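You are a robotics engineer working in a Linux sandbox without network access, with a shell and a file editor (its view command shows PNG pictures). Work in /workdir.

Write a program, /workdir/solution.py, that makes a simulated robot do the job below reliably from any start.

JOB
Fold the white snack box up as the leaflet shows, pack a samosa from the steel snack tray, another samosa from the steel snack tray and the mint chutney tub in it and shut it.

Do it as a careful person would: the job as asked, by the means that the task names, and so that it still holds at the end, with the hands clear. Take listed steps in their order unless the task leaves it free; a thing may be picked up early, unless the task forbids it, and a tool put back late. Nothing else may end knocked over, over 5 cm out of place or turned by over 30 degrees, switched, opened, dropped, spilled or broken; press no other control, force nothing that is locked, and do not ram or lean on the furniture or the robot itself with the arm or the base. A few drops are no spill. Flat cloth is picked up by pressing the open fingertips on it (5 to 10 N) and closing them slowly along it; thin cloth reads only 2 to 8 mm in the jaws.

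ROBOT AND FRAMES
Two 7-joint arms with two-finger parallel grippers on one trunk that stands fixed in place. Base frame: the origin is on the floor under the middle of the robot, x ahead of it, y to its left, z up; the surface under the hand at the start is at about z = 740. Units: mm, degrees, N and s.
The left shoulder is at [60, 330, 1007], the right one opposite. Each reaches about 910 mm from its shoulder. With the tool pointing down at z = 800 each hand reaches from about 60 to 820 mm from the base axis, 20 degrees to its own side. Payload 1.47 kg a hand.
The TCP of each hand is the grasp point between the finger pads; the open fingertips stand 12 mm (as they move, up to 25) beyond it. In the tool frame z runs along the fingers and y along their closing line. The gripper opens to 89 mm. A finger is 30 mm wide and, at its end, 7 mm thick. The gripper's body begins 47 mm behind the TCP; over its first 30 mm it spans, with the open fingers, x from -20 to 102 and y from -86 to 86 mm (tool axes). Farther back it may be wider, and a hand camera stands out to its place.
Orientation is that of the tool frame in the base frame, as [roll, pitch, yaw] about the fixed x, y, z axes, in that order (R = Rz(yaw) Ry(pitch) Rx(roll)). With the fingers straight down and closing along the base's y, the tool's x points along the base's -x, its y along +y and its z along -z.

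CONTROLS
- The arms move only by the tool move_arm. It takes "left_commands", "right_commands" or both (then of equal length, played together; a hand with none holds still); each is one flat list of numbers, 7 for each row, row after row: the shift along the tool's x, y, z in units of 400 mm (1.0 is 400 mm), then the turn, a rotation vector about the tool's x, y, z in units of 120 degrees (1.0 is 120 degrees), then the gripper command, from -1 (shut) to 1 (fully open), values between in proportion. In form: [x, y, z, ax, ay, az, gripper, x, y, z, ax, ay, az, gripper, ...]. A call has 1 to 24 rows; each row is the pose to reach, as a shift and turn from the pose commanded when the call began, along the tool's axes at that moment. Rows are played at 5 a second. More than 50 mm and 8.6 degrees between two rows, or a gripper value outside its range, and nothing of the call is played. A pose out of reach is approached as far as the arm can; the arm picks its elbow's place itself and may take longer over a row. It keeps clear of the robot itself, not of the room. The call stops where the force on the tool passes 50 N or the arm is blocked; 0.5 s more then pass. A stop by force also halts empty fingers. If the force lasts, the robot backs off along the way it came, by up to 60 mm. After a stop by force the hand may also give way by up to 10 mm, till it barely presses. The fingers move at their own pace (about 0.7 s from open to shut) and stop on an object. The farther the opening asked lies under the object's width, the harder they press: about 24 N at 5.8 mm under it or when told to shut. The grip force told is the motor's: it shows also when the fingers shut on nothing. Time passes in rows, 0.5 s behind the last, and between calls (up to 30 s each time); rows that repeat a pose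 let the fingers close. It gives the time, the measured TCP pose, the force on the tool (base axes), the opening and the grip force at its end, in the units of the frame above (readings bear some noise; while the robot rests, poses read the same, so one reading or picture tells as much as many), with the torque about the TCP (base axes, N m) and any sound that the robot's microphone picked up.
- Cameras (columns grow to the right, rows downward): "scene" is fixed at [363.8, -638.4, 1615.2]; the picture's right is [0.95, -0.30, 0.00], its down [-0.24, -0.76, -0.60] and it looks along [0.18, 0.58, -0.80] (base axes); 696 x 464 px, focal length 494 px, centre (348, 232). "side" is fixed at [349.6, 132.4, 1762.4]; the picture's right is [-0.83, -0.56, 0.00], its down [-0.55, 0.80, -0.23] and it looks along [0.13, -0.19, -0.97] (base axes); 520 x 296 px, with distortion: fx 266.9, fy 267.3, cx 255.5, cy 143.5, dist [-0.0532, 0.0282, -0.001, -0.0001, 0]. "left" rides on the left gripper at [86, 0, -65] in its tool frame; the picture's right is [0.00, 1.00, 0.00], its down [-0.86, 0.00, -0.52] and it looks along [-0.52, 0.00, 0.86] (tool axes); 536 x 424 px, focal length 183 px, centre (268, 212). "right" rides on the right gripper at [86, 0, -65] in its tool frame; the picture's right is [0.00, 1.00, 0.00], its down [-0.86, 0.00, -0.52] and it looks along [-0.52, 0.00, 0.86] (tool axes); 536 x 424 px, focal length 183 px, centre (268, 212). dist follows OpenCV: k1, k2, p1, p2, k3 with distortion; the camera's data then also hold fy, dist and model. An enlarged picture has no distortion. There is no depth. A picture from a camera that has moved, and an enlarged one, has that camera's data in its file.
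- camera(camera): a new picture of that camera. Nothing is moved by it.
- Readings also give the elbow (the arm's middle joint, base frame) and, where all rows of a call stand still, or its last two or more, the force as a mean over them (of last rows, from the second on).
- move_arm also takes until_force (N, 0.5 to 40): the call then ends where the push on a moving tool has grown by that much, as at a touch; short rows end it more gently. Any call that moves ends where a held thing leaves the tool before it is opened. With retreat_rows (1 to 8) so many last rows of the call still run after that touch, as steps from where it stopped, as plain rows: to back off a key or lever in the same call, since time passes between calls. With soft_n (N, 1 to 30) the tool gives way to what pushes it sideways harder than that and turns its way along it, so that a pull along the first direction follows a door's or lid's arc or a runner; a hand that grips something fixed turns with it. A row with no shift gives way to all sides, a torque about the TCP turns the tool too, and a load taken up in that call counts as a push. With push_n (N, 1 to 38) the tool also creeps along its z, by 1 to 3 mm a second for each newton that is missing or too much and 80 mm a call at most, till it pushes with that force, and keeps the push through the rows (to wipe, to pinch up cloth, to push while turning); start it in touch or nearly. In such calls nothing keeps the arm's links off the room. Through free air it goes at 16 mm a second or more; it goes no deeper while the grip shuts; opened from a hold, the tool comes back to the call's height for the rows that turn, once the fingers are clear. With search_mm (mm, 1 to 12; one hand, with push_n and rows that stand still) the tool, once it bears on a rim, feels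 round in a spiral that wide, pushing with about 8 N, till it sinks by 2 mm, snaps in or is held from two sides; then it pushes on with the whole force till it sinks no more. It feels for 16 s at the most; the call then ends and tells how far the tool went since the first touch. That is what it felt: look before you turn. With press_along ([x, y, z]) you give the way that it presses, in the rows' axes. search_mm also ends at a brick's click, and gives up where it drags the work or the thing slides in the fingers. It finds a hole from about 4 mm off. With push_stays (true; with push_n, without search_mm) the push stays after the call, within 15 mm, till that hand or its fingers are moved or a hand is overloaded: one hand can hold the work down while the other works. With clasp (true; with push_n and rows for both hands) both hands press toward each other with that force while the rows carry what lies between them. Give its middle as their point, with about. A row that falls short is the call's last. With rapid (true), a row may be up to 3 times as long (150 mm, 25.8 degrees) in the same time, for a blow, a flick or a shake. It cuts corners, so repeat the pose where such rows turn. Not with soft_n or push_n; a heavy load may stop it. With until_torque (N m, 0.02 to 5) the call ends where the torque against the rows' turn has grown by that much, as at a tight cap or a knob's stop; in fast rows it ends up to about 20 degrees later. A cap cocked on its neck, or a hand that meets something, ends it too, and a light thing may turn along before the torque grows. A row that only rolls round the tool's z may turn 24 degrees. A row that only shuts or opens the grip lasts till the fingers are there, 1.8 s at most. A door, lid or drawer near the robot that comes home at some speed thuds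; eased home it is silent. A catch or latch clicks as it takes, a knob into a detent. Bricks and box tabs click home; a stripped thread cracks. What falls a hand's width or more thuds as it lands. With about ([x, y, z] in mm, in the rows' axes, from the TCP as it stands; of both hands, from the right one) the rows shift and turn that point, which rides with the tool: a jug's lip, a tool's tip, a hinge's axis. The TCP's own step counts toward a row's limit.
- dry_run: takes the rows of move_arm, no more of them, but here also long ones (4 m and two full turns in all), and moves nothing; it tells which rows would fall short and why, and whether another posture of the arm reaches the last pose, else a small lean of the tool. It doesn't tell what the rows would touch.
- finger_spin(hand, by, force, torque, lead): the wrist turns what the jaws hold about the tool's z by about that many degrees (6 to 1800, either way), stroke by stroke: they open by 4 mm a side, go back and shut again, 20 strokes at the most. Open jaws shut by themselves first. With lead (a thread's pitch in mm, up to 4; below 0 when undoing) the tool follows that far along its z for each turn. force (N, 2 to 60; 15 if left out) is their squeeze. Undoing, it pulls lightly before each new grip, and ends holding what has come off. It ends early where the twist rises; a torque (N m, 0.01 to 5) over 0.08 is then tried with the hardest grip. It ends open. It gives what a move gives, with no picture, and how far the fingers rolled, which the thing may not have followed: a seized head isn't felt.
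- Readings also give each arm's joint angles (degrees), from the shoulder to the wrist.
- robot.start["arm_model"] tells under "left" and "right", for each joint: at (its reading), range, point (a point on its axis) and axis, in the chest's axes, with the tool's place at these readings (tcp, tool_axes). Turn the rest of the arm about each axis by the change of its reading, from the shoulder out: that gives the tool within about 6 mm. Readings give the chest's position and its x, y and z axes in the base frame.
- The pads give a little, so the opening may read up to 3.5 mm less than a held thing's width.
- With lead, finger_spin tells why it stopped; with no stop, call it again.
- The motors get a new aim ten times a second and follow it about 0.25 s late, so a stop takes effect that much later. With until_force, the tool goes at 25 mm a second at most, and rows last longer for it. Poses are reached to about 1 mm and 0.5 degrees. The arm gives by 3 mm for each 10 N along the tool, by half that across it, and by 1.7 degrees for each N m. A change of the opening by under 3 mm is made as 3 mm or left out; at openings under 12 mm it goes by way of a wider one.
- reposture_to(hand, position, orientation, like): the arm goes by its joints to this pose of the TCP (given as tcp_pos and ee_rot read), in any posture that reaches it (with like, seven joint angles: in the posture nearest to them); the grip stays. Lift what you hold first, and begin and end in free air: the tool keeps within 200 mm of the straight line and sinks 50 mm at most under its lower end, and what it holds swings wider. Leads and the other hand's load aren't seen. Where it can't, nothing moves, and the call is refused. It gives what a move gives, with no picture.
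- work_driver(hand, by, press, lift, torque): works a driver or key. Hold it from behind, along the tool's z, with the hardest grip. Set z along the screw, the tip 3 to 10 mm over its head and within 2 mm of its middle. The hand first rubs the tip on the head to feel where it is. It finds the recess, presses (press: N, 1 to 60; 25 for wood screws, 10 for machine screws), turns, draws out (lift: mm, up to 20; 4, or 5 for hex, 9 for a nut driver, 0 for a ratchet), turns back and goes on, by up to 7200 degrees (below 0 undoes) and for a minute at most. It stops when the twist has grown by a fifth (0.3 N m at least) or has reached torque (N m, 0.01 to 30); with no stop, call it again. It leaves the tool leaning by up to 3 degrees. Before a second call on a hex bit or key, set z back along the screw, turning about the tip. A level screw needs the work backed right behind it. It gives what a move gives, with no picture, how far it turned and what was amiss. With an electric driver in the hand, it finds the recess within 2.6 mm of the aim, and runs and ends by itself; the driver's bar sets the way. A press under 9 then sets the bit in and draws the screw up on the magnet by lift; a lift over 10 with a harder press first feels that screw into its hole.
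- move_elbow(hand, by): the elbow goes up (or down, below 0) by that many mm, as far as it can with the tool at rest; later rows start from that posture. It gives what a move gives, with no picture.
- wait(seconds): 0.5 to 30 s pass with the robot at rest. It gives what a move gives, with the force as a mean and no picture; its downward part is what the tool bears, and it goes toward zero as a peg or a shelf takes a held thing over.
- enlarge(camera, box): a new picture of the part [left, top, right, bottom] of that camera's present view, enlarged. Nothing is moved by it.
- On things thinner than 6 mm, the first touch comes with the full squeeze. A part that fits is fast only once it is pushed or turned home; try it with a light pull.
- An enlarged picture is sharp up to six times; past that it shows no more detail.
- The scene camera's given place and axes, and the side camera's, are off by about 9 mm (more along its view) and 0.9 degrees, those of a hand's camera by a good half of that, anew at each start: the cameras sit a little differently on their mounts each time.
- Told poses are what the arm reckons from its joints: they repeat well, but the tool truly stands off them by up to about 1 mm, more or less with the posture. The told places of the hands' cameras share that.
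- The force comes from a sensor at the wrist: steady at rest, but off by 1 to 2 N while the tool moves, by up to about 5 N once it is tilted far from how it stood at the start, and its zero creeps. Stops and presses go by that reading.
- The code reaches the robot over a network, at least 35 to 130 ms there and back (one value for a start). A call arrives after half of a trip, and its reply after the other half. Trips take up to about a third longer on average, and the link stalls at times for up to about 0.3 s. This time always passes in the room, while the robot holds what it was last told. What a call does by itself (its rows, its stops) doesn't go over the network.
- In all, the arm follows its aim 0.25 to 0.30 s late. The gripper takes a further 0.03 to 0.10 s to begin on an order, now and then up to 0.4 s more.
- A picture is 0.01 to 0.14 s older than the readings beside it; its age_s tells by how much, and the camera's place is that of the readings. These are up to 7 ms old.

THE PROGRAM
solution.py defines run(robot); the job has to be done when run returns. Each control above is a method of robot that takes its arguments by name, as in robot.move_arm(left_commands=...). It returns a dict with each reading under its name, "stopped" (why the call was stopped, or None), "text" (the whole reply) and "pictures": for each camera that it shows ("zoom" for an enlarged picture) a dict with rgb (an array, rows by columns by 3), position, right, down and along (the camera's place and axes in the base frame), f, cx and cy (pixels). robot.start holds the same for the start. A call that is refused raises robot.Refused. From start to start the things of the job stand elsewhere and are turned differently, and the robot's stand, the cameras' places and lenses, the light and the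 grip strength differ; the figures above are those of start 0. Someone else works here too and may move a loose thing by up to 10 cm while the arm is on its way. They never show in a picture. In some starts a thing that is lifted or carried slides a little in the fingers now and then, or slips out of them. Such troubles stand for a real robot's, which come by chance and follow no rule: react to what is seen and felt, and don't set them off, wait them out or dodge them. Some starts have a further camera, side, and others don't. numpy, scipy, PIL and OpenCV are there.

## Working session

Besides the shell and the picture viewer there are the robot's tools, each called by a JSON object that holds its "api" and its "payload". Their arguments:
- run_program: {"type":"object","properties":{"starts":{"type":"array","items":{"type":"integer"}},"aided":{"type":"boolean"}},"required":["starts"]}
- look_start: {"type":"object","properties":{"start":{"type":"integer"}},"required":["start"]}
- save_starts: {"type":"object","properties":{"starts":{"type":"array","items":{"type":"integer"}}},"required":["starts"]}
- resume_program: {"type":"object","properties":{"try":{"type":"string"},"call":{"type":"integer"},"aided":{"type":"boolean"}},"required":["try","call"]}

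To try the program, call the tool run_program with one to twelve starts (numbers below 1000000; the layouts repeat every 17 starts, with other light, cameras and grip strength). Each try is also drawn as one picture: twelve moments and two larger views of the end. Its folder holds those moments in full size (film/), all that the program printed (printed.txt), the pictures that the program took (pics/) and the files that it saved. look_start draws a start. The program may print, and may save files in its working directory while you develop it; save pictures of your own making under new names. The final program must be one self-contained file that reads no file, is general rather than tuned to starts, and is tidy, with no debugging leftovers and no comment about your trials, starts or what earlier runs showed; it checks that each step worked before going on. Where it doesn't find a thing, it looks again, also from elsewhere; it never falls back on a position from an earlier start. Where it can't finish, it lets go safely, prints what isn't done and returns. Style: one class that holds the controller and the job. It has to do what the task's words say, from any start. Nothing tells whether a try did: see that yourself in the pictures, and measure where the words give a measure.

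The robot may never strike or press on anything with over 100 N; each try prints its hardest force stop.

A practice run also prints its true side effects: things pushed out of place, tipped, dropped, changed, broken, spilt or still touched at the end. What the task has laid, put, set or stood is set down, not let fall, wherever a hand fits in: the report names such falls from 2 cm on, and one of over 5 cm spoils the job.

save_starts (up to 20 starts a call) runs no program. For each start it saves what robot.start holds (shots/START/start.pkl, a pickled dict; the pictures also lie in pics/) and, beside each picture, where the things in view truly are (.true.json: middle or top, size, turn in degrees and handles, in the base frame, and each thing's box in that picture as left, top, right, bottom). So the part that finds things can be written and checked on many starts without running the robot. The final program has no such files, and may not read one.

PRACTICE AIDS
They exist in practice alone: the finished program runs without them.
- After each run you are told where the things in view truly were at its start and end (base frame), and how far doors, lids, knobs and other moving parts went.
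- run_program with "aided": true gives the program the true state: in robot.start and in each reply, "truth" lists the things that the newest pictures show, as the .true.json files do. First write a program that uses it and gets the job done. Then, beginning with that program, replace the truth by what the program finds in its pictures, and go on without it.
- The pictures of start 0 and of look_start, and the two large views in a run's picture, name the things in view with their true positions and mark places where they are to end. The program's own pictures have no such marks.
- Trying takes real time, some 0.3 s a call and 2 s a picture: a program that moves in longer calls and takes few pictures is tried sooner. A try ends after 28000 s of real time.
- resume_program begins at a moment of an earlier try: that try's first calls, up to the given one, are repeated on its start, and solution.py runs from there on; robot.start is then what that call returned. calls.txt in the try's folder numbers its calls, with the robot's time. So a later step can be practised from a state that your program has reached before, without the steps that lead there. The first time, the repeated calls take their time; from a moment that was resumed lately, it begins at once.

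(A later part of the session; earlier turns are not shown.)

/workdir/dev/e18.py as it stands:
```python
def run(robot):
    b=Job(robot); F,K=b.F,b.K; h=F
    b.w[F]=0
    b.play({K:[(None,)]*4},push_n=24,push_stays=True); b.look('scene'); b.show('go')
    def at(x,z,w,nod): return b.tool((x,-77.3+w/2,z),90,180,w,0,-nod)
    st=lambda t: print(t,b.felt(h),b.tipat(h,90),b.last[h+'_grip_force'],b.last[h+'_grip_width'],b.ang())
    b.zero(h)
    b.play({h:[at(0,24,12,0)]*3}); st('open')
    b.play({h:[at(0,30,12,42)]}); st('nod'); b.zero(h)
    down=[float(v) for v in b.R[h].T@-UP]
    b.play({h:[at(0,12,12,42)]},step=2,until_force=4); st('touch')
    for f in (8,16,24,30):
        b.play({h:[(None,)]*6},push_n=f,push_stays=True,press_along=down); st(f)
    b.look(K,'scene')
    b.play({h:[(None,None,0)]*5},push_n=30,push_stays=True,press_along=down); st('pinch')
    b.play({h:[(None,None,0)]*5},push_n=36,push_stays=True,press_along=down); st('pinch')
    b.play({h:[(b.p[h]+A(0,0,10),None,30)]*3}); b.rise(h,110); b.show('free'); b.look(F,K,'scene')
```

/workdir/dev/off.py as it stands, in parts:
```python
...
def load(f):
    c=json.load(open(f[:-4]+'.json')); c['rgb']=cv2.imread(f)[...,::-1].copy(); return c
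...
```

```bash
cd /workdir && cat src/p5.py src/p6.py
```

```text
    # ------------------------------------------------------------------ making room

    def laid(self, poses, points):
        """Where points of the box frame lie on the counter, for many poses (x, y, yaw) of the box."""
        x, y, c, s = points[:, 0] * self.handedness, points[:, 1], cos(poses[:, 2:]), sin(poses[:, 2:])
        return np.dstack([poses[:, :1] + c * x - s * y, poses[:, 1:2] + s * x + c * y])

    def room(self, field, poses, circles):
        if not len(circles):
            return np.full(len(poses), np.inf)
        return np.min(self.mapped(field, self.laid(poses, circles)) - circles[:, 2], axis=1)

    def margin(self, poses, stage):
        """By how many mm each pose of the box leaves a stage the room and the reach that it needs."""
        needs = NEEDS[stage]
        margins = [self.room(self.to_things, poses, needs.card), self.room(self.to_things, poses, needs.clear),
                   self.room(self.to_edge, poses, needs.card) + 35, self.room(self.to_edge, poses, needs.firm)]
        for role, hand in self.hands.items():
            wrists = getattr(needs, role)
            out = self.laid(poses, wrists) - self.shoulder[hand][:2]
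            camera = poses[:, 2:] + 90 + (wrists[:, 2] - 90) * self.handedness
            distance, twist = np.linalg.norm(out, axis=2), wrap(camera - heading(out.T).T)
            margins += [*(700 - distance).T, *(distance - 205).T, *(3 * (165 - abs(twist))).T]
        return np.min(margins, axis=0)

    def better_pose(self, stage):
        """A pose of the box that suits this stage and more of the next ones than its present pose does, or None."""
        here, ahead = self.state[POSE], list(NEEDS)[list(NEEDS).index(stage):]
        steps = np.arange(-168, 169, 8)
        moves = np.stack(np.meshgrid(steps, steps, np.arange(-48, 49, 4)), axis=-1).reshape(-1, 3)
        moves = moves[np.argsort(abs(moves).sum(axis=1))]
        if stage != next(iter(NEEDS)) and self.margin(here[None], stage)[0] >= 0:
            return None
        touching = min(self.room(self.to_things, here[None], NEEDS[stage].card)[0] - 3, 0)
        for part in (0.15, 0.3, 0.5, 0.75):
            moves = moves[self.room(self.to_things, here + moves * part, NEEDS[stage].card) >= touching]
        lasting = np.minimum.accumulate([self.margin(here + moves, name) for name in ahead])
        worth = 50 * (lasting >= 0) + 50 * (lasting >= 6) + np.clip(lasting, -40, 14)
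        best = np.argmax(worth.sum(axis=0) + 9 * worth[0] - np.hypot(moves[:, 0], moves[:, 1]) / 8 - abs(moves[:, 2]) / 2)
        gained = np.sum(lasting[:, best] >= 0) > np.sum(lasting[:, 0] >= 0) or lasting[0, 0] < min(lasting[0, best] - 4, 0)
        return here + moves[best] if gained else None

    def poses_along(self, start, goal, pose_of):
        """The hand poses that pose_of() gives while the box is thought to go from one pose to another."""
        known, poses = self.state[POSE].copy(), []
        for part in np.linspace(0, 1, 5):
            self.state[POSE] = start + (goal - start) * part
            poses.append(pose_of())
        self.state[POSE] = known
        return poses

    def drag(self, goal):
        """Draw the open blank along under the fingertips of both hands; it lags behind them."""
        here = self.state[POSE].copy()
        shift = (goal - here) * min(1, 130 / np.linalg.norm((goal - here) * (1, 1, 3)))
        paths = {self.hands[role]: self.poses_along(here - 0.15 * shift, here + 1.2 * shift, lambda: self.between((0, y, 2), 180, 0))
                 for role, y in (('front', -130), ('lid', 200))}
        for hand, path in paths.items():
            self.travel(hand, (path[0][0] + 3 * UP, *path[0][1:]))
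        self.play({hand: [(None, None, None)] * 6 for hand in HANDS}, push_n=9)
        self.play({hand: [(vec(*p[:2], self.aim[hand][0][2]), r, w) for p, r, w in path] for hand, path in paths.items()}, 10, push_n=9)
        self.state[POSE] += shift
        for hand in HANDS:
            self.rise(hand, 125)

    def pull(self, goal):
        """Slide the box along by its locked front wall."""
        hand = self.hands['front']
        self.travel(hand, self.between((0, -77.3, 36), 180, 36))
        self.move(hand, [(None, None, 0)] * 2)
        self.move(hand, self.poses_along(self.state[POSE].copy(), goal, lambda: self.between((0, -77.3, 33), 180, 0))[1:], 12)
        self.state[POSE] = goal
        self.move(hand, [(None, None, 36)] * 2)
        self.rise(hand, 125)

    def release(self):
        if self.holding:
            hand, self.holding = self.holding.hand, None
            self.rise(hand, 125)

    def park(self, hand):
        y, camera = (-200, -90) if hand == self.hands['front'] else (340, 90)
        self.hover(hand, self.place(0, y, 190), camera, 150)

    def get_ready(self, stage):
        """Bring the box to where a stage can be done, and pin it down with the hand that the stage leaves free."""
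        hold = NEEDS[stage].hold
        if self.holding and self.holding.hold == hold and self.margin(self.state[None, POSE], stage)[0] >= 0:
            return
        self.release()
        role, y, force, lean = hold or ('front', -70, 0, 0)
        hand, other = self.hands[role], self.hands['lid' if role == 'front' else 'front']
        for _ in range(5):
            self.park(other)
            self.inspect(hand, y + (-30 if role == 'front' else 30))
            goal = self.better_pose(stage)
            if goal is None:
                break
            if self.angle('front wall') > 80:
                self.pull(goal)
            else:
                self.drag(goal)
        else:
            raise Trouble('the box would not slide to where there is room')
        if self.margin(self.state[None, POSE], stage)[0] < -12:
            raise Trouble('there is no room for this on the counter')
        if hold:
            side = -90 if role == 'front' else 90
            self.travel(hand, self.blade((0, y, 62), side, side, lean, 46))
            if self.move(hand, [self.blade((0, y, 5), side, side, lean, 46)], 5, until_force=4):
                raise Trouble('something is in the way of the hand that holds the box')
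            self.tare(hand)
            self.holding = SimpleNamespace(hand=hand, hold=hold, at=self.in_box(self.aim[hand][0]))
            self.press(hand, force, rows=8, push_stays=True, soft_n=1.5)
            if self.felt(hand)[2] < force / 2:
                raise Trouble('the box is not held down')

    # ------------------------------------------------------------------ folding

    def beside(self, crease, away, camera):
        """Poses of a blade that works on a panel: by its distance beyond the crease, its height, lean and shift along y."""
        def at(beyond, z, lean=0, shift=0, push=away + 180):
            return self.blade(vec(crease[0], crease[1] + shift, z) + beyond * way(away), push, camera, lean)
        return at

    def pry(self, hand, at, away, length, top):
        """Press against a flat panel's cut edge and swing it up by friction. Gives how far out of place the edge was met."""
        inward = -self.direction(away)
        self.travel(hand, at(length + 5, 4, 12))
        for _ in range(6):
            self.tare(hand)
            self.move(hand, [at(length + 5, -4, 12)], 1, until_force=2.5)
            self.press(hand, 5, inward, rows=7)
            offset = self.measured(hand)[0] - at(length, 0, 12)[0]
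            error, ground = -offset @ inward, offset[2]
            arc = [at(error + (length - 2) * cos(a), ground + (length - a / 22.5) * sin(a), 12) for a in range(0, top + 1, 5)]
            caught = abs(error) < 6
            for part, step in ((arc[:4], 1.2), (arc[4:], 2)):
                if caught:
                    self.move(hand, part, step)
                    caught = -self.felt(hand) @ inward > 1
            height = self.measured(hand)[0][2] - at(0, 0, 12)[0][2]
            if caught:
                self.move(hand, [at(length * cos(top) + 10, height, 12), at(length + 5, height - 5, 12), at(length + 5, 10, 12)], 8)
                return error
            self.move(hand, [at(length + 5, height + 3, 12), at(length + 5, 4, 12)], 8)
        raise Trouble('a panel could not be pried off the counter')

    def fold(self, name):
        """Fold a side, a wing or the flap so that it rests at its angle."""
        crease, shift, length, top, (low, high) = FOLDS[name]
        hand, away, target = self.hands['lid'], PANELS[name][2], (low + high) / 2
        at = self.beside(crease, away, 90 if name == 'flap' else 180)
        view_at = 100 if 'side' in name else 262
        changing = [name] + [other for other in NAMES if PANELS[other][0] == name]
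        self.inspect(hand, view_at, *changing)
        bent = False
        for _ in range(6):
            rest = self.angle(name)
            if low <= rest <= high:
                return
            if rest > high:
                self.travel(hand, at(-28, length - 8, 0, shift, away))
                self.move(hand, [at((length - 4) * cos(target) - 1, length - 8, 0, shift, away)], 4)
                self.wait(1)
                self.move(hand, [at(-20, length - 8, 0, shift, away)], 8)
            else:
                if rest < 60:
                    error = self.pry(hand, at, away, length, 30) if rest < 12 else self.travel(hand, at(length + 5, 10, 12)) or 0
                    self.move(hand, [at(length + 2, 2, 12, shift / 3)], 8)
                    self.move(hand, [at(error + 0.5 + length * cos(a), length * sin(a) - 12, np.interp(a, (25, 60), (12, 4)), shift / 3)
                                     for a in range(15, 61, 5)], 3)
                else:
                    self.travel(hand, at(length * cos(rest) + 14, 0.64 * length, 4, shift))
                    top = min(top + (target - rest) / SPRING_BACK * bent, 174)
                reach = 0.67 * length
                path = [at(beyond * length, z * length, 0, shift) for beyond, z in ((0.25, 0.64), (0, 0.6), (-0.43, 0.52), (-0.6, 0.4))]
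                self.move(hand, path + [at(-reach, 1 - (1 + reach * sin(top)) / cos(top), 0, shift)], 7)
                self.wait(4.5)
                self.move(hand, path[:1:-1] + [at(-6, 0.62 * length, 0, shift), at(29, length + 10, 4, shift)], 15)
                bent = True
            self.state[CREASE[name]] = target
            self.inspect(hand, view_at, *changing)
        raise Trouble(f'the {name} would not stay at its angle')

    def turn_ear(self, side, end):
        """Turn an ear in, and squeeze it toward its side wall so that it stays there."""
        name, sx, sy = f'{side} {end} ear', 1 if side == 'near' else -1, 1 if end == 'back' else -1
        hand, gap = self.hands['lid' if end == 'back' else 'front'], 22.5

        def at(x, y, z, opening):
            return self.pad((sx * x, sy * y, z), 90 + 90 * sx, 90 * sy, opening)

        self.inspect(hand, 100 * sy, name)
        for attempt in range(4):
            rest = self.angle(name)
            if 86 <= rest <= 104:
                return
            if rest < 20:
                self.travel(hand, at(72, 124, 10, 60 + max(0, -rest - 25)), 100)
                self.move(hand, [at(38, 124, 10, 60), at(24, 120, 10, 60), at(12, 112, 10, 60)], 10)
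                self.move(hand, [at(30, 135, 14, 60), at(35, 160, 20, 50), at(105, 158, 32, 30), at(100, 132, 32, 30)], 25)
            else:
                self.travel(hand, at(103, 145, 32, 30), 100)
                gap = max(gap - (90 - rest) * 1.4 * (attempt > 0 and rest > 70), 12)
            path = [at(106 - 36 * sin(a), 92 + 36 * cos(a), 32, 24 + a / 5) for a in range(30, 91, 15)]
            self.move(hand, path + [at(68, 80, 32, 32), at(69, 62, 32, 28), at(97 - gap, 50, 32, gap)], 10)
            self.wait(4)
            self.move(hand, [at(68, 60, 32, 29), at(68, 80, 32, 29), at(68, 96, 40, 29), at(68, 100, 70, 29)], 15)
            self.state[CREASE[name]] = 90
            self.inspect(hand, 100 * sy, name)
        raise Trouble(f'the {name} would not stay turned in')

    @staticmethod
    def on_inner_wall(wall, hook, distance):
        """The y and z of a point on the inner wall's outer face, with the front wall raised and the rest hooked over."""
        def out(angle):
            return vec(-cos(angle), sin(angle))

        top = np.interp(hook, (0, 30, 90, 165), (0, 13, 14, 90))
        return vec(-79.6, 1) + 56.2 * out(wall) + 4.7 * out(wall + top) + distance * out(wall + hook) + out(wall + hook - 90)

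    def raise_front(self, hand):
        """Pry up the inner wall, and push on it till the front wall has risen with it."""
        at = self.beside((0, -137.5), -90, -90)
        error = self.pry(hand, at, -90, 56, 60)

        def blade(y, z):
            return at(error - 137.5 - y, z)

        self.move(hand, [blade(-198, 8)], 8)
        self.move(hand, [blade(*(self.on_inner_wall(0, hook, 53) - (0.5, 14))) for hook in range(25, 76, 10)], 3)
        angles = np.concatenate([np.linspace(a, b, 5)[1:] for a, b in (((0, 75), (5, 90)), ((5, 90), (40, 92)), ((40, 92), (78, 92)))])
        self.move(hand, [blade(*self.on_inner_wall(wall, hook, 39)) for wall, hook in angles], 5)
        self.wait(3)
        self.move(hand, [blade(-75, 80), blade(-110, 85), blade(-150, 75)], 10)
        self.state[[CREASE['front wall'], CREASE['wall top'], CREASE['inner wall']]] = 42, 2, 46

    def roll_front(self, hand):
        """Roll the inner wall over the ears with one finger while the other backs the front wall, and pinch both together."""
        def pose(wall, hook):
            total = wall + hook
            y, z = self.on_inner_wall(wall, hook, 32) - vec(6, 1.5) * np.interp(total, (185, 200), (1, 0))
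            lean = np.interp(total, (210, 260), (-20, 0))
            behind = -79.6 - 56.2 * cos(wall) - np.interp(total, (160, 195), (18, 1.5))
            return self.pad((0, y, z), 90, 180, 40 if total < 120 else max(0, (y - behind) / cos(lean)), lean)

        self.travel(hand, self.pad((0, -160, 74), 90, 180, 40, -20), 100)
        self.move(hand, [pose(44, 51)], 6)
        keys = [(44, 51), (60, 75), (75, 92), (85, 100), (90, 110), (90, 125), (90, 140), (90, 155), (90, 170)]
        self.tare(hand)
        for a, b in zip(keys, keys[1:]):
            self.move(hand, [pose(*angles) for angles in np.linspace(a, b, 5)[1:]], 4)
            if np.linalg.norm(self.felt(hand)) > 25:
                raise Trouble('the inner wall has caught on something')
        self.move(hand, [self.between((0, -77, 24), 180, 0)] * 3, 3)

    def lock_front(self, hand):
        """Push the wall's top down with the crook of the fingers, pinching it, till both tabs click into the floor."""
        def at(z, opening, nod=-42):
            return self.between((0, -77.3, z), 180, opening, nod)

        self.move(hand, [at(24, 12, 0)] * 3 + [at(30, 12)])
        self.move(hand, [at(12, 12)], 2, until_force=4)
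        heard = self.clicks
        for force, opening in ((8, 12), (16, 12), (24, 12), (30, 12), (30, 0), (34, 0), (28, 10), (33, 0), (28, 10), (36, 0)):
            self.press(hand, force, opening=opening, push_stays=True)
            if self.clicks >= heard + 2:
                break
        self.move(hand, [(self.aim[hand][0] + 10 * UP, None, 30)] * 3)
        self.rise(hand, 110)
        return self.clicks >= heard + 2

    def fold_front(self):
        hand, panels = self.hands['front'], ('front wall', 'wall top', 'inner wall')
        self.inspect(hand, -100)
        for _ in range(3):
            if self.angle('front wall') < 20:
                self.raise_front(hand)
                self.inspect(hand, -130, 'front wall', 'inner wall')
                continue
            self.roll_front(hand)
            locked = self.lock_front(hand)
            self.state[[CREASE[name] for name in panels]] = (90, 89, 91) if locked else (51, 25, 78)
            self.inspect(hand, -100, 'front wall')
            if locked and self.angle('front wall') > 84:
                return
        raise Trouble('the front wall would not lock')

    def swung(self, pose, pivot, start, toward, angle):
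        """A pose turned about a point of the box frame, in the sense from one of its directions toward another."""
        axes, centre = self.frame()[1], self.place(*pivot)
        rotation = turn(np.cross(axes @ start, axes @ toward), angle)
        return centre + rotation @ (pose[0] - centre), rotation @ pose[1], pose[2]

    def behind_lid(self, angle):
        """The blade's pose for pushing the lid from behind; from 90 degrees on the back wall stands and the lid swings alone."""
        def out(angle):
            return vec(0, cos(angle), sin(angle))

        if angle < 60:
            point = vec(0, 79.6, 1) + 208 * out(angle) - 24 * out(60)
        else:
            point = vec(0, 79.6, 1) + 56 * out(min(angle, 90)) + np.interp(angle, (90, 180), (127, 121)) * out(angle) + out(angle - 90)
        return self.blade(np.maximum(point, (0, -np.inf, 18)), -90, 90, np.interp(angle, (168, 180), (-30, -10)))

    def raise_back(self):
        """Lift the lid by a wing, so that the back wall's crease gives first, then push both upright."""
        hand = self.hands['lid']

        def at(angle, up=22, opening=0):
            pose = self.between((-92.5, 225, 1 + up), 90, opening, 35)
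            pose = self.swung(pose, (-92.5, 0, 1), UP, way(0), self.angle('far wing') - 90)
            return self.swung(pose, (0, 79.6, 1), way(90), UP, angle)

        self.inspect(hand, 262)
        if self.angle('back wall') < 10:
            self.travel(hand, at(0, 66, 36), 110)
            self.move(hand, [at(0, 22, 36)], 15)
            self.move(hand, [at(0)])
            if self.reading[f'{hand}_grip_width'] < 0.8:
                raise Trouble('the wing is not between the fingers')
            self.move(hand, [at(angle) for angle in range(5, 66, 5)], 10)
            self.wait(2)
            self.move(hand, [at(angle) for angle in (55, 45, 35, 28, 22)], 12)
            self.move(hand, [at(22, 22, 36)])
            self.move(hand, [at(22, 75, 36)], 20)
            self.state[CREASE['back wall']] = 22
        self.travel(hand, self.blade((0, 305, 18), -90, 90, -30), 190)
        self.move(hand, [self.behind_lid(angle) for angle in range(10, 91, 5)], 12)
        self.wait(3)
        self.move(hand, [self.behind_lid(angle) for angle in range(85, 9, -5)] + [self.blade((0, 305, 18), -90, 90, -30)], 20)
        self.state[CREASE['back wall']] = 32
        self.inspect(hand, 320, 'back wall')
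        if self.angle('back wall') < 15:
            raise Trouble('the back wall has not risen')

    def shut(self):
        """Swing the lid over while the other hand's fingers turn the flap in behind the front wall, and press it home."""
        hand, guide = self.hands['lid'], self.hands['front']
        self.travel(guide, self.blade((0, -71.5, 61.5), 90, -90, -18, 40))
        self.travel(hand, self.blade((0, 305, 18), -90, 90, -30), 190)
        self.tare(hand)
        self.move(hand, [self.behind_lid(angle) for angle in range(10, 131, 5)], 16)
        for angle in (140, 150, 160, 168):
            self.move(hand, [self.behind_lid(angle - 5), self.behind_lid(angle)], 8)
            if np.linalg.norm(self.felt(hand)) > 8:
                self.move(hand, [self.behind_lid(a) for a in range(angle, 60, -5)], 16)
                raise Trouble('the lid has caught on something')
        self.move(guide, [self.blade((0, y, z), 90, -90, -18, 40) for y, z in ((-85, 70), (-170, 90))])
        self.move(hand, [self.behind_lid(angle) for angle in (172, 176, 180)], 8)
        for force in (5, 10, 18):
            self.press(hand, force, self.aim[hand][1][:, 2], push_stays=True)
        self.wait(5)
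        self.move(hand, [self.behind_lid(angle) for angle in range(175, 135, -5)], 10)
        self.state[[CREASE['back wall'], CREASE['lid']]] = 89, 91
        self.park(hand)
        self.wait(8)
        self.inspect(guide, -130, 'lid')
        if self.angle('back wall') + self.angle('lid') < 175:
            raise Trouble('the lid has sprung open')
```

```bash
cd /workdir && cat src/p7.py src/end.py dev/off.py dev/t4.py dev/g2.py tile.py
```

```text
    # ------------------------------------------------------------------ packing

    def look_down(self, hand, spot):
        """A picture from over this spot of the counter."""
        out = unit((spot - self.shoulder[hand]) * (1, 1, 0))
        self.hover(hand, vec(*(spot - 50 * out)[:2], COUNTER + 190), height=190)
        return self.photograph(hand)

    def in_slot(self, snack, kind, slot):
        """Whether a snack lies in this place in the box, out of the way of the lid's wings and flap."""
        points = self.in_box(snack.points)
        return (snack.kind == kind and np.linalg.norm(self.in_box(snack.middle)[:2] - slot) < 22
                and abs(points[:, 0]).max() < 86 and points[:, 1].min() > -58 and points[:, 1].max() < 70)

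    def grasp(self, hand, snack, others):
        """The best pose for the open hand round a snack, with its width between the pads and the hand's nod."""
        choices = []
        for closing in snack.closings:
            across, camera = way(closing), closing - 90 * self.handedness
            extent = (snack.points - snack.middle) @ across
            width, middle = np.ptp(extent), snack.middle + across * (extent.max() + extent.min()) / 2
            opening = min(width + 15, 89)
            fingers = np.array([middle + across * side * (opening / 2 + back) + way(camera) * along
                                for side in (-1, 1) for back in (0, 8) for along in (-15, 0, 15)])
            to_walls = abs(np.max(abs(self.in_box(fingers)[:, :2]) - (96, 78), axis=1)) - 3
            to_others = [np.linalg.norm(other.points[::5, None] - fingers, axis=2).min() for other in others]
            room = min(snack.to_rim(fingers).min() + 3, to_walls.min(), *to_others, 6)
            for nod in range(0, -36, -7):
                axes = self.tool_axes(camera, nod)
                position = middle + UP * (9 - 15 * sin(nod)) - axes[:, 2] * tip_length(width)
                twist = abs(self.twist(hand, position, axes)[0])
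                if 205 < np.hypot(*(position - 247 * axes[:, 2] - self.shoulder[hand])[:2]) < 698 and twist < 155:
                    turning = Rotation.from_matrix(self.aim[hand][1].T @ axes).magnitude()
                    choices.append((room + nod / 7 - twist / 90 - turning, (position, axes, opening), width, nod))
                    break
        if not choices:
            raise Trouble(f'the {snack.kind} is out of reach')
        return max(choices, key=lambda choice: choice[0])[1:]

    def reach_for(self, hand, kind, filled):
        """Find a loose snack of this kind and bring the open hand over it, looking again till it stays put."""
        def loose(view, near):
            snacks = self.snacks_in(view)
            fitting = [s for s in snacks if s.kind == kind and not any(self.in_slot(s, *slot) for slot in filled)]
            snack = min(fitting, key=lambda s: np.linalg.norm(s.middle - near), default=None)
            return snack, [other for other in snacks if other is not snack]

        box = self.place(0, 0, 0)
        for spot in [self.supply, (self.supply + box) / 2, box] + [self.supply + 150 * way(angle) for angle in (0, 180, 90, -90)]:
            snack, others = loose(self.look_down(hand, spot), self.shoulder[hand])
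            for _ in range(4):
                if snack is None:
                    break
                (position, axes, opening), _, _ = self.grasp(hand, snack, others)
                self.move(hand, self.route(hand, (position + 75 * UP, axes, opening), 125) + [(None, None, None)])
                snack, others = loose(self.photograph(hand), snack.middle)
                if snack is not None:
                    choice = self.grasp(hand, snack, others)
                    if np.linalg.norm(choice[0][0] - position) < 6 and np.trace(axes.T @ choice[0][1]) > 2.97:
                        return choice
        raise Trouble(f'no {kind} was found')

    def gripping(self, hand):
        return self.reading[f'{hand}_grip_force'] > 1

    def pick(self, hand, pose, width):
        """Go down round a snack and close in small steps, so that it is held without being dented."""
        self.move(hand, [(pose[0] + 35 * UP, *pose[1:])], 15)
        self.move(hand, [pose], 5, until_force=4)
        if self.aim[hand][0][2] - pose[0][2] < 5:
            for opening in np.arange(width + 2, width - 10, -0.7):
                self.move(hand, [(None, None, opening + 4)] * 2)
                self.move(hand, [(None, None, opening)] * 3)
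                if self.reading[f'{hand}_grip_force'] > 3:
                    self.carrying = hand
                    return True
        self.move(hand, [(None, None, pose[2])] * 2)
        return False

    def set_down(self, hand, lowest):
        """Lower what the hand holds till it touches, at most to this height of the TCP, and let go."""
        for _ in range(3):
            self.move(hand, [(vec(*self.aim[hand][0][:2], lowest), None, None)], 4, until_force=2)
            if self.aim[hand][0][2] < lowest + 16:
                break
        self.move(hand, [(None, None, self.aim[hand][2] + 12)] * 2)
        self.carrying = None

    def carry(self, hand, slot, width, nod):
        """Take the snack in the hand to its slot, round the open lid if that is in between."""
        def over(x, y, z):
            return *self.between((x, y, z), 180, width, max(nod, -21))[:2], self.aim[hand][2]

        x, y, _ = self.in_box(self.aim[hand][0])
        detour = [(215, max(y, 360))] * bool(y > 80 and x < 150) + [(215, 14)] * bool(y > 80)
        self.move(hand, [(self.aim[hand][0] + 30 * UP, None, None)], 8)
        for spot in detour + [slot]:
            if not self.gripping(hand) or self.move(hand, self.route(hand, over(*spot, 82), 100), 25):
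                return
        for _ in range(3):
            aimed = self.place(*slot, 0)
            if not self.locate(self.photograph(hand)):
                raise Trouble('the box was lost from sight')
            if self.move(hand, [over(*slot, 82)], 15) or np.linalg.norm(self.place(*slot, 0) - aimed) < 10:
                break
        if self.gripping(hand):
            self.set_down(hand, over(*slot, 3 - 15 * sin(max(nod, -21)))[0][2])

    def pack(self):
        """Put the snacks in their slots one by one; what has slipped or lies askew is found and taken again."""
        hand = self.hands['packing']
        for other in set(HANDS) - {hand}:
            self.park(other)
        for _ in range(12):
            view = self.look_down(hand, self.place(0, 0, 0))
            if not self.locate(view):
                raise Trouble('the box was lost from sight')
            snacks = self.snacks_in(view)
            filled = [slot for slot in SLOTS if any(self.in_slot(snack, *slot) for snack in snacks)]
            if len(filled) == len(SLOTS):
                return
            kind, slot = next(slot for slot in SLOTS if slot not in filled)
            pose, width, nod = self.reach_for(hand, kind, filled)
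            if self.pick(hand, pose, width):
                self.carry(hand, slot, width, nod)
                self.carrying = None
        raise Trouble('the snacks would not stay in their places')

    # ------------------------------------------------------------------ the job

    def withdraw(self):
        """Set down what is carried, and take both hands up and off the box."""
        if self.carrying:
            self.sync(self.carrying)
            self.set_down(self.carrying, COUNTER + 24)
        for hand in sorted(HANDS, key=lambda hand: bool(self.holding) and hand == self.holding.hand):
            self.sync(hand)
            self.move(hand, [(self.aim[hand][0] + 3 * UP, None, max(self.aim[hand][2], 30))] * 2)
            self.rise(hand, 190)
        self.holding = None

    def do(self, stage):
        """Do a stage; after a mishap, look afresh and go on from what is seen."""
        work = {
            'sides': lambda: [self.fold(f'{side} side') for side in ('near', 'far')],
            'back ears': lambda: [self.turn_ear(side, 'back') for side in ('far', 'near')],
            'front ears': lambda: [self.turn_ear(side, 'front') for side in ('far', 'near')],
            'front wall': self.fold_front, 'back wall': self.raise_back, 'packing': self.pack, 'lid': self.shut,
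        }.get(stage, lambda: self.fold(stage))
        for tries_left in (2, 1, 0):
            try:
                self.get_ready(stage)
                work()
                return
            except Trouble as trouble:
                if not tries_left:
                    raise
                print(f'{stage}: {trouble}; trying again')
                self.withdraw()

    def run(self):
        left = list(NEEDS)
        try:
            self.survey()
            while left:
                self.do(left[0])
                left.pop(0)
            print('The box is folded, packed and shut.')
        except (Trouble, self.robot.Refused) as trouble:
            print(f'Stopped: {trouble}. Not done: {", ".join(left)}.')
        try:
            self.withdraw()
        except (Trouble, self.robot.Refused) as trouble:
            print(f'The hands could not be taken clear: {trouble}.')


def run(robot):
    Packer(robot).run()
import sys,json,glob,time,cv2,numpy as np
np.set_printoptions(precision=2,suppress=True,linewidth=200)
src=open('/workdir/src/p1.py').read()+open('/workdir/src/p2.py').read()+''.join(open(f).read() for f in sorted(glob.glob('/workdir/src/p[3-9].py')))
exec(src)
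def load(f):
    c=json.load(open(f[:-4]+'.json')); c['rgb']=cv2.imread(f)[...,::-1].copy(); return c
class Off(Packer):
    def __init__(s): s.state=np.zeros(STATE_SIZE); s.handedness=1; s.shoulder={'left':vec(60,330,1007),'right':vec(60,-330,1007)}
    def measured(s,h): return s.tcp
    def view(s,f):
        c=load(f); h='left' if 'left' in f.split('/')[-1] else 'right'
        y=np.array(c['right']); x=-0.856*np.array(c['down'])-0.517*np.array(c['along']); R=np.column_stack([x,y,np.cross(x,y)])
        s.tcp=(np.array(c['position'])-R@[86,0,-65],R)
        return s.prepare(h,c)
    def draw(s,v,k=2):
        im=cv2.resize(v.rgb[...,::-1].astype(np.uint8),None,fx=k,fy=k,interpolation=cv2.INTER_CUBIC)
        im[cv2.resize(v.clear,None,fx=k,fy=k)<.5]//=2
        e=s.edges_in(v,s.state); r=s.response(v,e,vec(-.75,0,.75)).max(axis=1)
        for p,d,q in zip(e.uv,e.dark,r):
            cv2.circle(im,tuple(int(x) for x in np.round(((p+.5)*k-.5)*8)),10,((255,0,0) if d else (0,160,0)) if q>.6 else (0,0,255),-1,cv2.LINE_AA,3)
        return im
from off import *
import os,pickle
def get(d):
    b=Off(); V=[b.view(f) for f in sorted(glob.glob(d+'/pics/0*.png')) if '/000' not in f][:8]
    b.state=np.load(d+'/state.npy'); b.tint={}
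    b.handedness=1 if cos(b.state[2])<0 else -1; b.hands=dict(zip(('front','lid'),HANDS[::b.handedness]),packing='left')
    b.map_counter(V); return b,V
D=[f'/workdir/runs/068_start{s}' for s in (17,18,19,20,21,22,23,25)]+['/workdir/runs/066_start7']
def px(p): return np.round(np.stack([(696-p[...,1]),(996-p[...,0])],-1)*1.5/4).astype(np.int32)
if __name__=='__main__':
  ims=[]
  for d in D:
    b,V=get(d); t=time.time()
    im=np.full((*b.to_edge.shape,3),220,np.uint8); im[b.to_things<0]=(0,0,200); im[b.to_edge<0]=(100,0,0)
    im=cv2.resize(im[::-1,::-1],None,fx=1.5,fy=1.5,interpolation=cv2.INTER_NEAREST)
    def dr(c):
        for n in NAMES: cv2.polylines(im,[px(b.laid(b.state[None,POSE],np.array(PANELS[n][3]))[0])],True,c)
    dr((0,0,0)); print(d[-7:],b.state[POSE],np.array([b.margin(b.state[None,POSE],s)[0] for s in NEEDS]).round())
    for st in NEEDS:
        g=b.better_pose(st)
        if g is not None:
            print('   ',st,g-b.state[POSE],np.array([b.margin(g[None],s)[0] for s in NEEDS]).round()); b.state[POSE]=g; dr((0,150,0) if st=='sides' else (200,0,200))
    print('    %.1f s'%(time.time()-t),[''.join(s.kind[0] for s in b.snacks_in(v)) for v in V],[(s.middle[:2].round().tolist(),round(s.closings[0])) for s in b.snacks_in(V[0])])
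    ims.append(im)
  cv2.imwrite('/workdir/v/a.png',np.vstack([np.hstack(ims[i:i+3]) for i in (0,3,6)]))

np.set_printoptions(precision=1,suppress=True,linewidth=200)
class Dev(Packer):
    def map_counter(s,views): pass
    def fit(s,*a,**k):
        r=super().fit(*a,**k); print('fit %.2f'%r[0]); return r
def run(robot):
    import pickle
    b=Dev(robot); b.survey()
    t=[t for t in robot.camera(camera='scene')['truth'] if t['name']=='white snack box'][0]
    d=b.state[POSE]-(*t['centre'][:2],t['yaw']); d[2]=wrap(d[2])
    print(d,b.reading['time']); np.save('state.npy',b.state)
import sys,cv2,numpy as np
out=sys.argv[1]; n=int(sys.argv[2]); f=sys.argv[3:]
ims=[cv2.imread(i) for i in f]
h=max(i.shape[0] for i in ims); w=max(i.shape[1] for i in ims)
o=[]
for i,name in zip(ims,f):
    c=np.zeros((h,w,3),np.uint8); c[:i.shape[0],:i.shape[1]]=i
    cv2.putText(c,name.split('/')[-1][:-4],(3,14),0,0.5,(0,255,255),1); o.append(c)
while len(o)%n: o.append(o[0]*0)
im=np.vstack([np.hstack(o[k:k+n]) for k in range(0,len(o),n)])
cv2.imwrite(out,im)
```

```bash
cd /workdir/dev && python3 t4.py
```

```text
start17 [ 498.97 -129.11  201.82] [ -1.  27. -14.  26.  -3.  -3.  -3.  24.  34.  32.]
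    sides [-32. -16.  -8.] [14. 43.  7. 42.  8.  8.  8. 43. 40. 50.]
    1.3 s ['ss', 'ss', 'ss', '', '', '', 'ss', ''] [([573.0, 157.0], -56), ([622.0, 85.0], 13)]
start18 [ 439.31 -240.56  179.83] [ 12.  12. -18.   8. -47. -47. -47.  60. -23.  72.]
    sides [0. 8. 8.] [ 12.  12.   6. -13. -45. -45. -45.  40. -12.  46.]
    front wall [-96. -16.   0.] [-75. -37. -21.  14. -14. -14. -18.  15.  27.  20.]
    flap [32. 48.  0.] [-30. -21. -21. -40.  15.  15.  15.  30.  51.  36.]
    2.8 s ['', 'ss', 's', '', 'ss', '', 'ss', ''] []
start19 [383.92 -25.92 181.9 ] [-27. -22. -22. -54.  38.  38. -23.  76.  76.  76.]
    sides [ 48. -72.   0.] [25. 50. 49. 16. 60. 54. 19. 84. 93. 94.]
    1.1 s ['ss', 'ss', 'ss', '', 'ssc', '', 'ssc', ''] [([406.0, 226.0], -8), ([491.0, 214.0], -59)]
start20 [ 382.26 -186.02  185.92] [-7. 11.  4. 29. 25.  1. 22. 41. 58. 48.]
    sides [16.  0. -4.] [12. 15. 23. 27. 20. 10. 15. 58. 46. 66.]
    1.3 s ['ss', 'ss', 's', '', '', '', '', ''] [([573.0, 196.0], -58), ([621.0, 123.0], 12)]
start21 [ 407.71 -214.25  185.19] [  0.  10.  11.  26. -11. -11. -11.  44.  20.  51.]
    sides [ 0. 40. -4.] [14. 21. 24. 24. 24. 19. 14. 64. 50. 73.]
    1.2 s ['ss', 'ssc', '', '', '', '', '', ''] [([559.0, 205.0], -23), ([640.0, 173.0], 47)]
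start22 [ 508.45 -239.51  340.05] [-127. -108.    3.    3.  -17.  -57.   65.  -91.  -57.  -63.]
    sides [-24.  32.  32.] [-26. -24. -24. -24. -24. -24. -66. -45.   6. -43.]
    back ears [-32.   0. -12.] [-58.  -5.  -5.  -5. -23.  -5. -49. -92.  17. -92.]
    front ears [ 24. -56.  -8.] [-101.  -78.   14.   14.   13.   16.   15.  -71.  -47.  -61.]
    back wall [-24.  24.  20.] [-56. -56. -56. -56. -56. -56. -98.  -9.  -9.  -9.]
    packing [72. 64. 12.] [-28. -28. -28. -28. -28. -28. -66. -64.  11.   3.]
    2.8 s ['ss', 'ss', 'c', '', '', '', '', ''] [([453.0, 209.0], -6), ([538.0, 187.0], 45)]
start23 [596.12 -81.64 185.56] [-11.  -2. -38.  -2. -28. -44. -28.  25. -19.  54.]
    sides [-56.   8.   0.] [ 38.  55.  15.  55.  19.  16.  19.  79.  30. 108.]
    1.0 s ['ssc', 's', 'ss', '', '', '', 'ss', ''] [([685.0, 256.0], -42), ([743.0, 190.0], 10), ([805.0, 122.0], 0)]
start25 [ 406.87 -138.75  172.43] [  1.   3.  16.  16.  16.  16. -43.  71.  71.  71.]
    sides [ 16. -16.   8.] [16. 35. 41. 52. 34. 34. 16. 74. 55. 83.]
    1.8 s ['ss', 'sc', 'sc', '', '', '', 's', ''] [([613.0, 206.0], -37), ([627.0, 291.0], 32)]
_start7 [ 460.79 -236.7   172.49] [-48.  -5. -47.  26. -49. -49. -49.  45. -36.  46.]
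    sides [-56.  48.   8.] [18. 17. 30. 34. 15. 12. 15. 63. 40. 72.]
    1.2 s ['ssc', 'ss', 'sc', '', '', '', 's', ''] [([500.0, 132.0], -5), ([585.0, 110.0], 45), ([675.0, 89.0], 0)]
```

View /workdir/v/a.png

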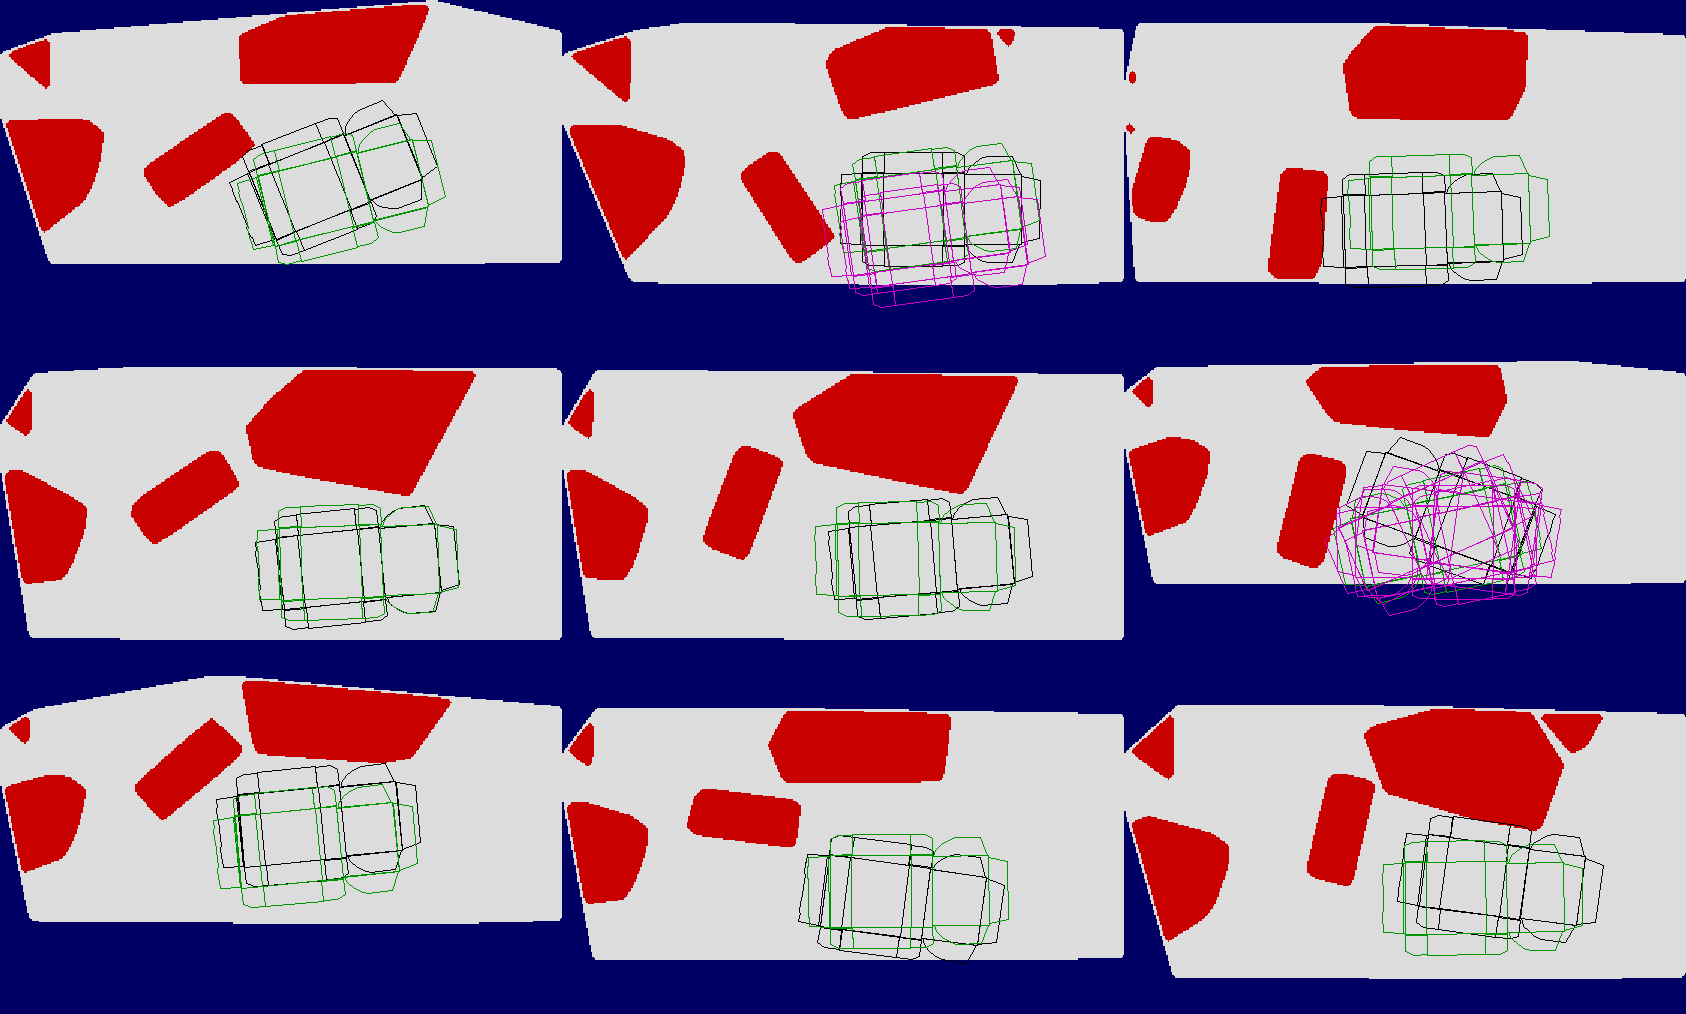

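```bash
cd /workdir && grep -n "truth" dev/lib1.py dev/s3.py dev/s4.py dev/e18.py | head -30; ls shots | head -30; python3 -c "
import json,glob
f=sorted(glob.glob('shots/8/pics/*right*.true.json')+glob.glob('shots/8/*right*.true.json')); print(f)
d=json.load(open(f[0])); 
for t in (d if isinstance(d,list) else d['things']):
    print(json.dumps(t)[:1800])
"; ls runs | tail -20
```

```text
dev/lib1.py:19:        s.r=robot; s.last=robot.start; s.truth={}; s.nshort=0
dev/lib1.py:28:        for t in r.get('truth') or []:
dev/lib1.py:29:            s.truth[t['name'].replace('white snack box ','')]=t
dev/lib1.py:79:        T=s.truth;b=T['white snack box']
dev/lib1.py:112:        if getattr(s,'verbose',0): print('DRY',{k:v for k,v in r.items() if k!='truth'})
dev/lib1.py:149:        b=s.truth['white snack box']
dev/lib1.py:153:        return '|| '+' '.join(nm(k)+':%.0f'%v['now'] for k,v in sorted(s.truth.items()) if 'now' in v and abs(v['now'])>0.9)+' @%d,%d,%d y%d t%d'%(*b['centre'],b['yaw'],b['tilt'])
dev/s4.py:49:    if b.truth['lid']['now']<70: return
0
1
10
11
12
13
14
15
16
2
3
4
5
6
7
8
9
['shots/8/pics/000_right.true.json']
{"name": "white snack box", "centre": [407.0, -139.0, 741.0], "size": [192.0, 159.0, 2.0], "yaw": 172.0, "tilt": 0, "foot_top_z": [740.0, 742.0], "box": [255, 0, 407, 144]}
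{"name": "samosa", "centre": [629.0, 284.0, 754.0], "size": [63.0, 57.0, 21.0], "yaw": -180.0, "tilt": 0, "foot_top_z": [744.0, 765.0], "box": [519, 201, 536, 223]}
{"name": "white snack box inside", "top": [407.0, -140.0, 742.0], "size": [166.0, 126.0], "yaw": 172.0}
{"name": "samosa", "centre": [623.0, 200.0, 754.0], "size": [63.0, 56.0, 21.0], "yaw": -130.0, "tilt": 0, "foot_top_z": [744.0, 765.0], "box": [475, 187, 522, 219]}
{"name": "mint chutney tub", "centre": [605.0, 114.0, 756.0], "size": [51.0, 51.0, 24.0], "yaw": 172.0, "tilt": 0, "foot_top_z": [744.0, 767.0], "box": [435, 186, 475, 215]}
{"name": "white snack box left side", "centre": [530.0, -155.0, 741.0], "moves": "turns", "axis": [-0.13, -0.99, 0.0], "pivot": [502.0, -151.0, 741.0], "now": 0.0, "shut_open": [90.0, 0.0], "box": [253, 130, 355, 177]}
{"name": "white snack box left back ear", "centre": [516.0, -261.0, 741.0], "handles": [[501.0, -282.0, 741.0]], "moves": "turns", "axis": [-0.99, 0.13, 0.0], "pivot": [520.0, -232.0, 741.0], "now": 0.0, "shut_open": [90.0, 0.0], "box": [217, 126, 257, 165]}
{"name": "white snack box left front ear", "centre": [544.0, -50.0, 741.0], "handles": [[536.0, -26.0, 741.0]], "moves": "turns", "axis": [0.99, -0.13, 0.0], "pivot": [541.0, -79.0, 741.0], "now": -0.0, "shut_open": [90.0, 0.0], "box": [343, 145, 390, 179]}
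{"name": "white snack box back wall", "centre": [393.0, -245.0, 741.0], "moves": "turns", "axis": [-0.99, 0.13, 0.0], "pivot": [397.0, -218.0, 741.0], "now": -0.0, "shut_open": [90.0, 0.0], "box": [217, 0, 266, 130]}
{"name": "white snack box left lid wing", "centre": [492.0, -368.0, 741.0], "handles": [[509.0, -384.0, 741.0]], "moves": "turns", "axis": [-0.13, -0.99, 0.0], "pivot": [471.0, -361.0, 741.0], "now": 0.0, "shut_open": [90.0, 0.0], "box": [115, 108, 215, 151]}
{"name": "snack box leaflet", "centre": [807.0, -105.0, 873.0], "size": [420.0, 193.0, 265.0], "yaw": -90.0, "tilt": 0, "foot_top_z": [740.0, 1005.0], "box": [204, 241, 462, 361]}
{"name": "white snack box front wall", "centre": [422.0, -32.0, 741.0], "moves": "turns", "axis": [0.99, -0.13, 0.0], "pivot": [418.0, -60.0, 741.0], "now": -0.0, "shut_open": [90.0, 0.0], "box": [356, 0, 457, 149]}
{"name": "white snack box lid", "centre": [379.0, -348.0, 741.0], "moves": "turns", "axis": [-0.99, 0.13, 0.0], "pivot": [389.0, -273.0, 741.0], "now": 0.0, "shut_open": [90.0, 0.0], "box": [82, 0, 218, 123]}
{"name": "white snack box wall top", "centre": [426.0, -2.0, 741.0], "moves": "turns", "axis": [0.99, -0.13, 0.0], "pivot": [425.0, -4.0, 741.0], "now": -0.0, "shut_open": [90.0, 0.0], "box": [391, 0, 461, 147]}
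{"name": "steel snack tray", "centre": [617.0, 203.0, 746.0], "size": [120.0, 280.0, 12.0], "yaw": 172.0, "tilt": 0, "foot_top_z": [740.0, 752.0], "box": [407, 161, 536, 236]}
{"name": "white snack box inner wall", "centre": [430.0, 28.0, 741.0], "handles": [[432.0, 47.0, 741.0]], "moves": "turns", "axis": [0.99, -0.13, 0.0], "pivot": [426.0, 1.0, 741.0], "now": -0.0, "shut_open": [90.0, 0.0], "box": [393, 0, 510, 150]}
060_start8
061_start8
062_start8
063_start8
064_start8
065_start8
066_start0
066_start5
066_start6
066_start7
067_start3
068_start17
068_start18
068_start19
068_start20
068_start21
068_start22
068_start23
068_start24
068_start25
```

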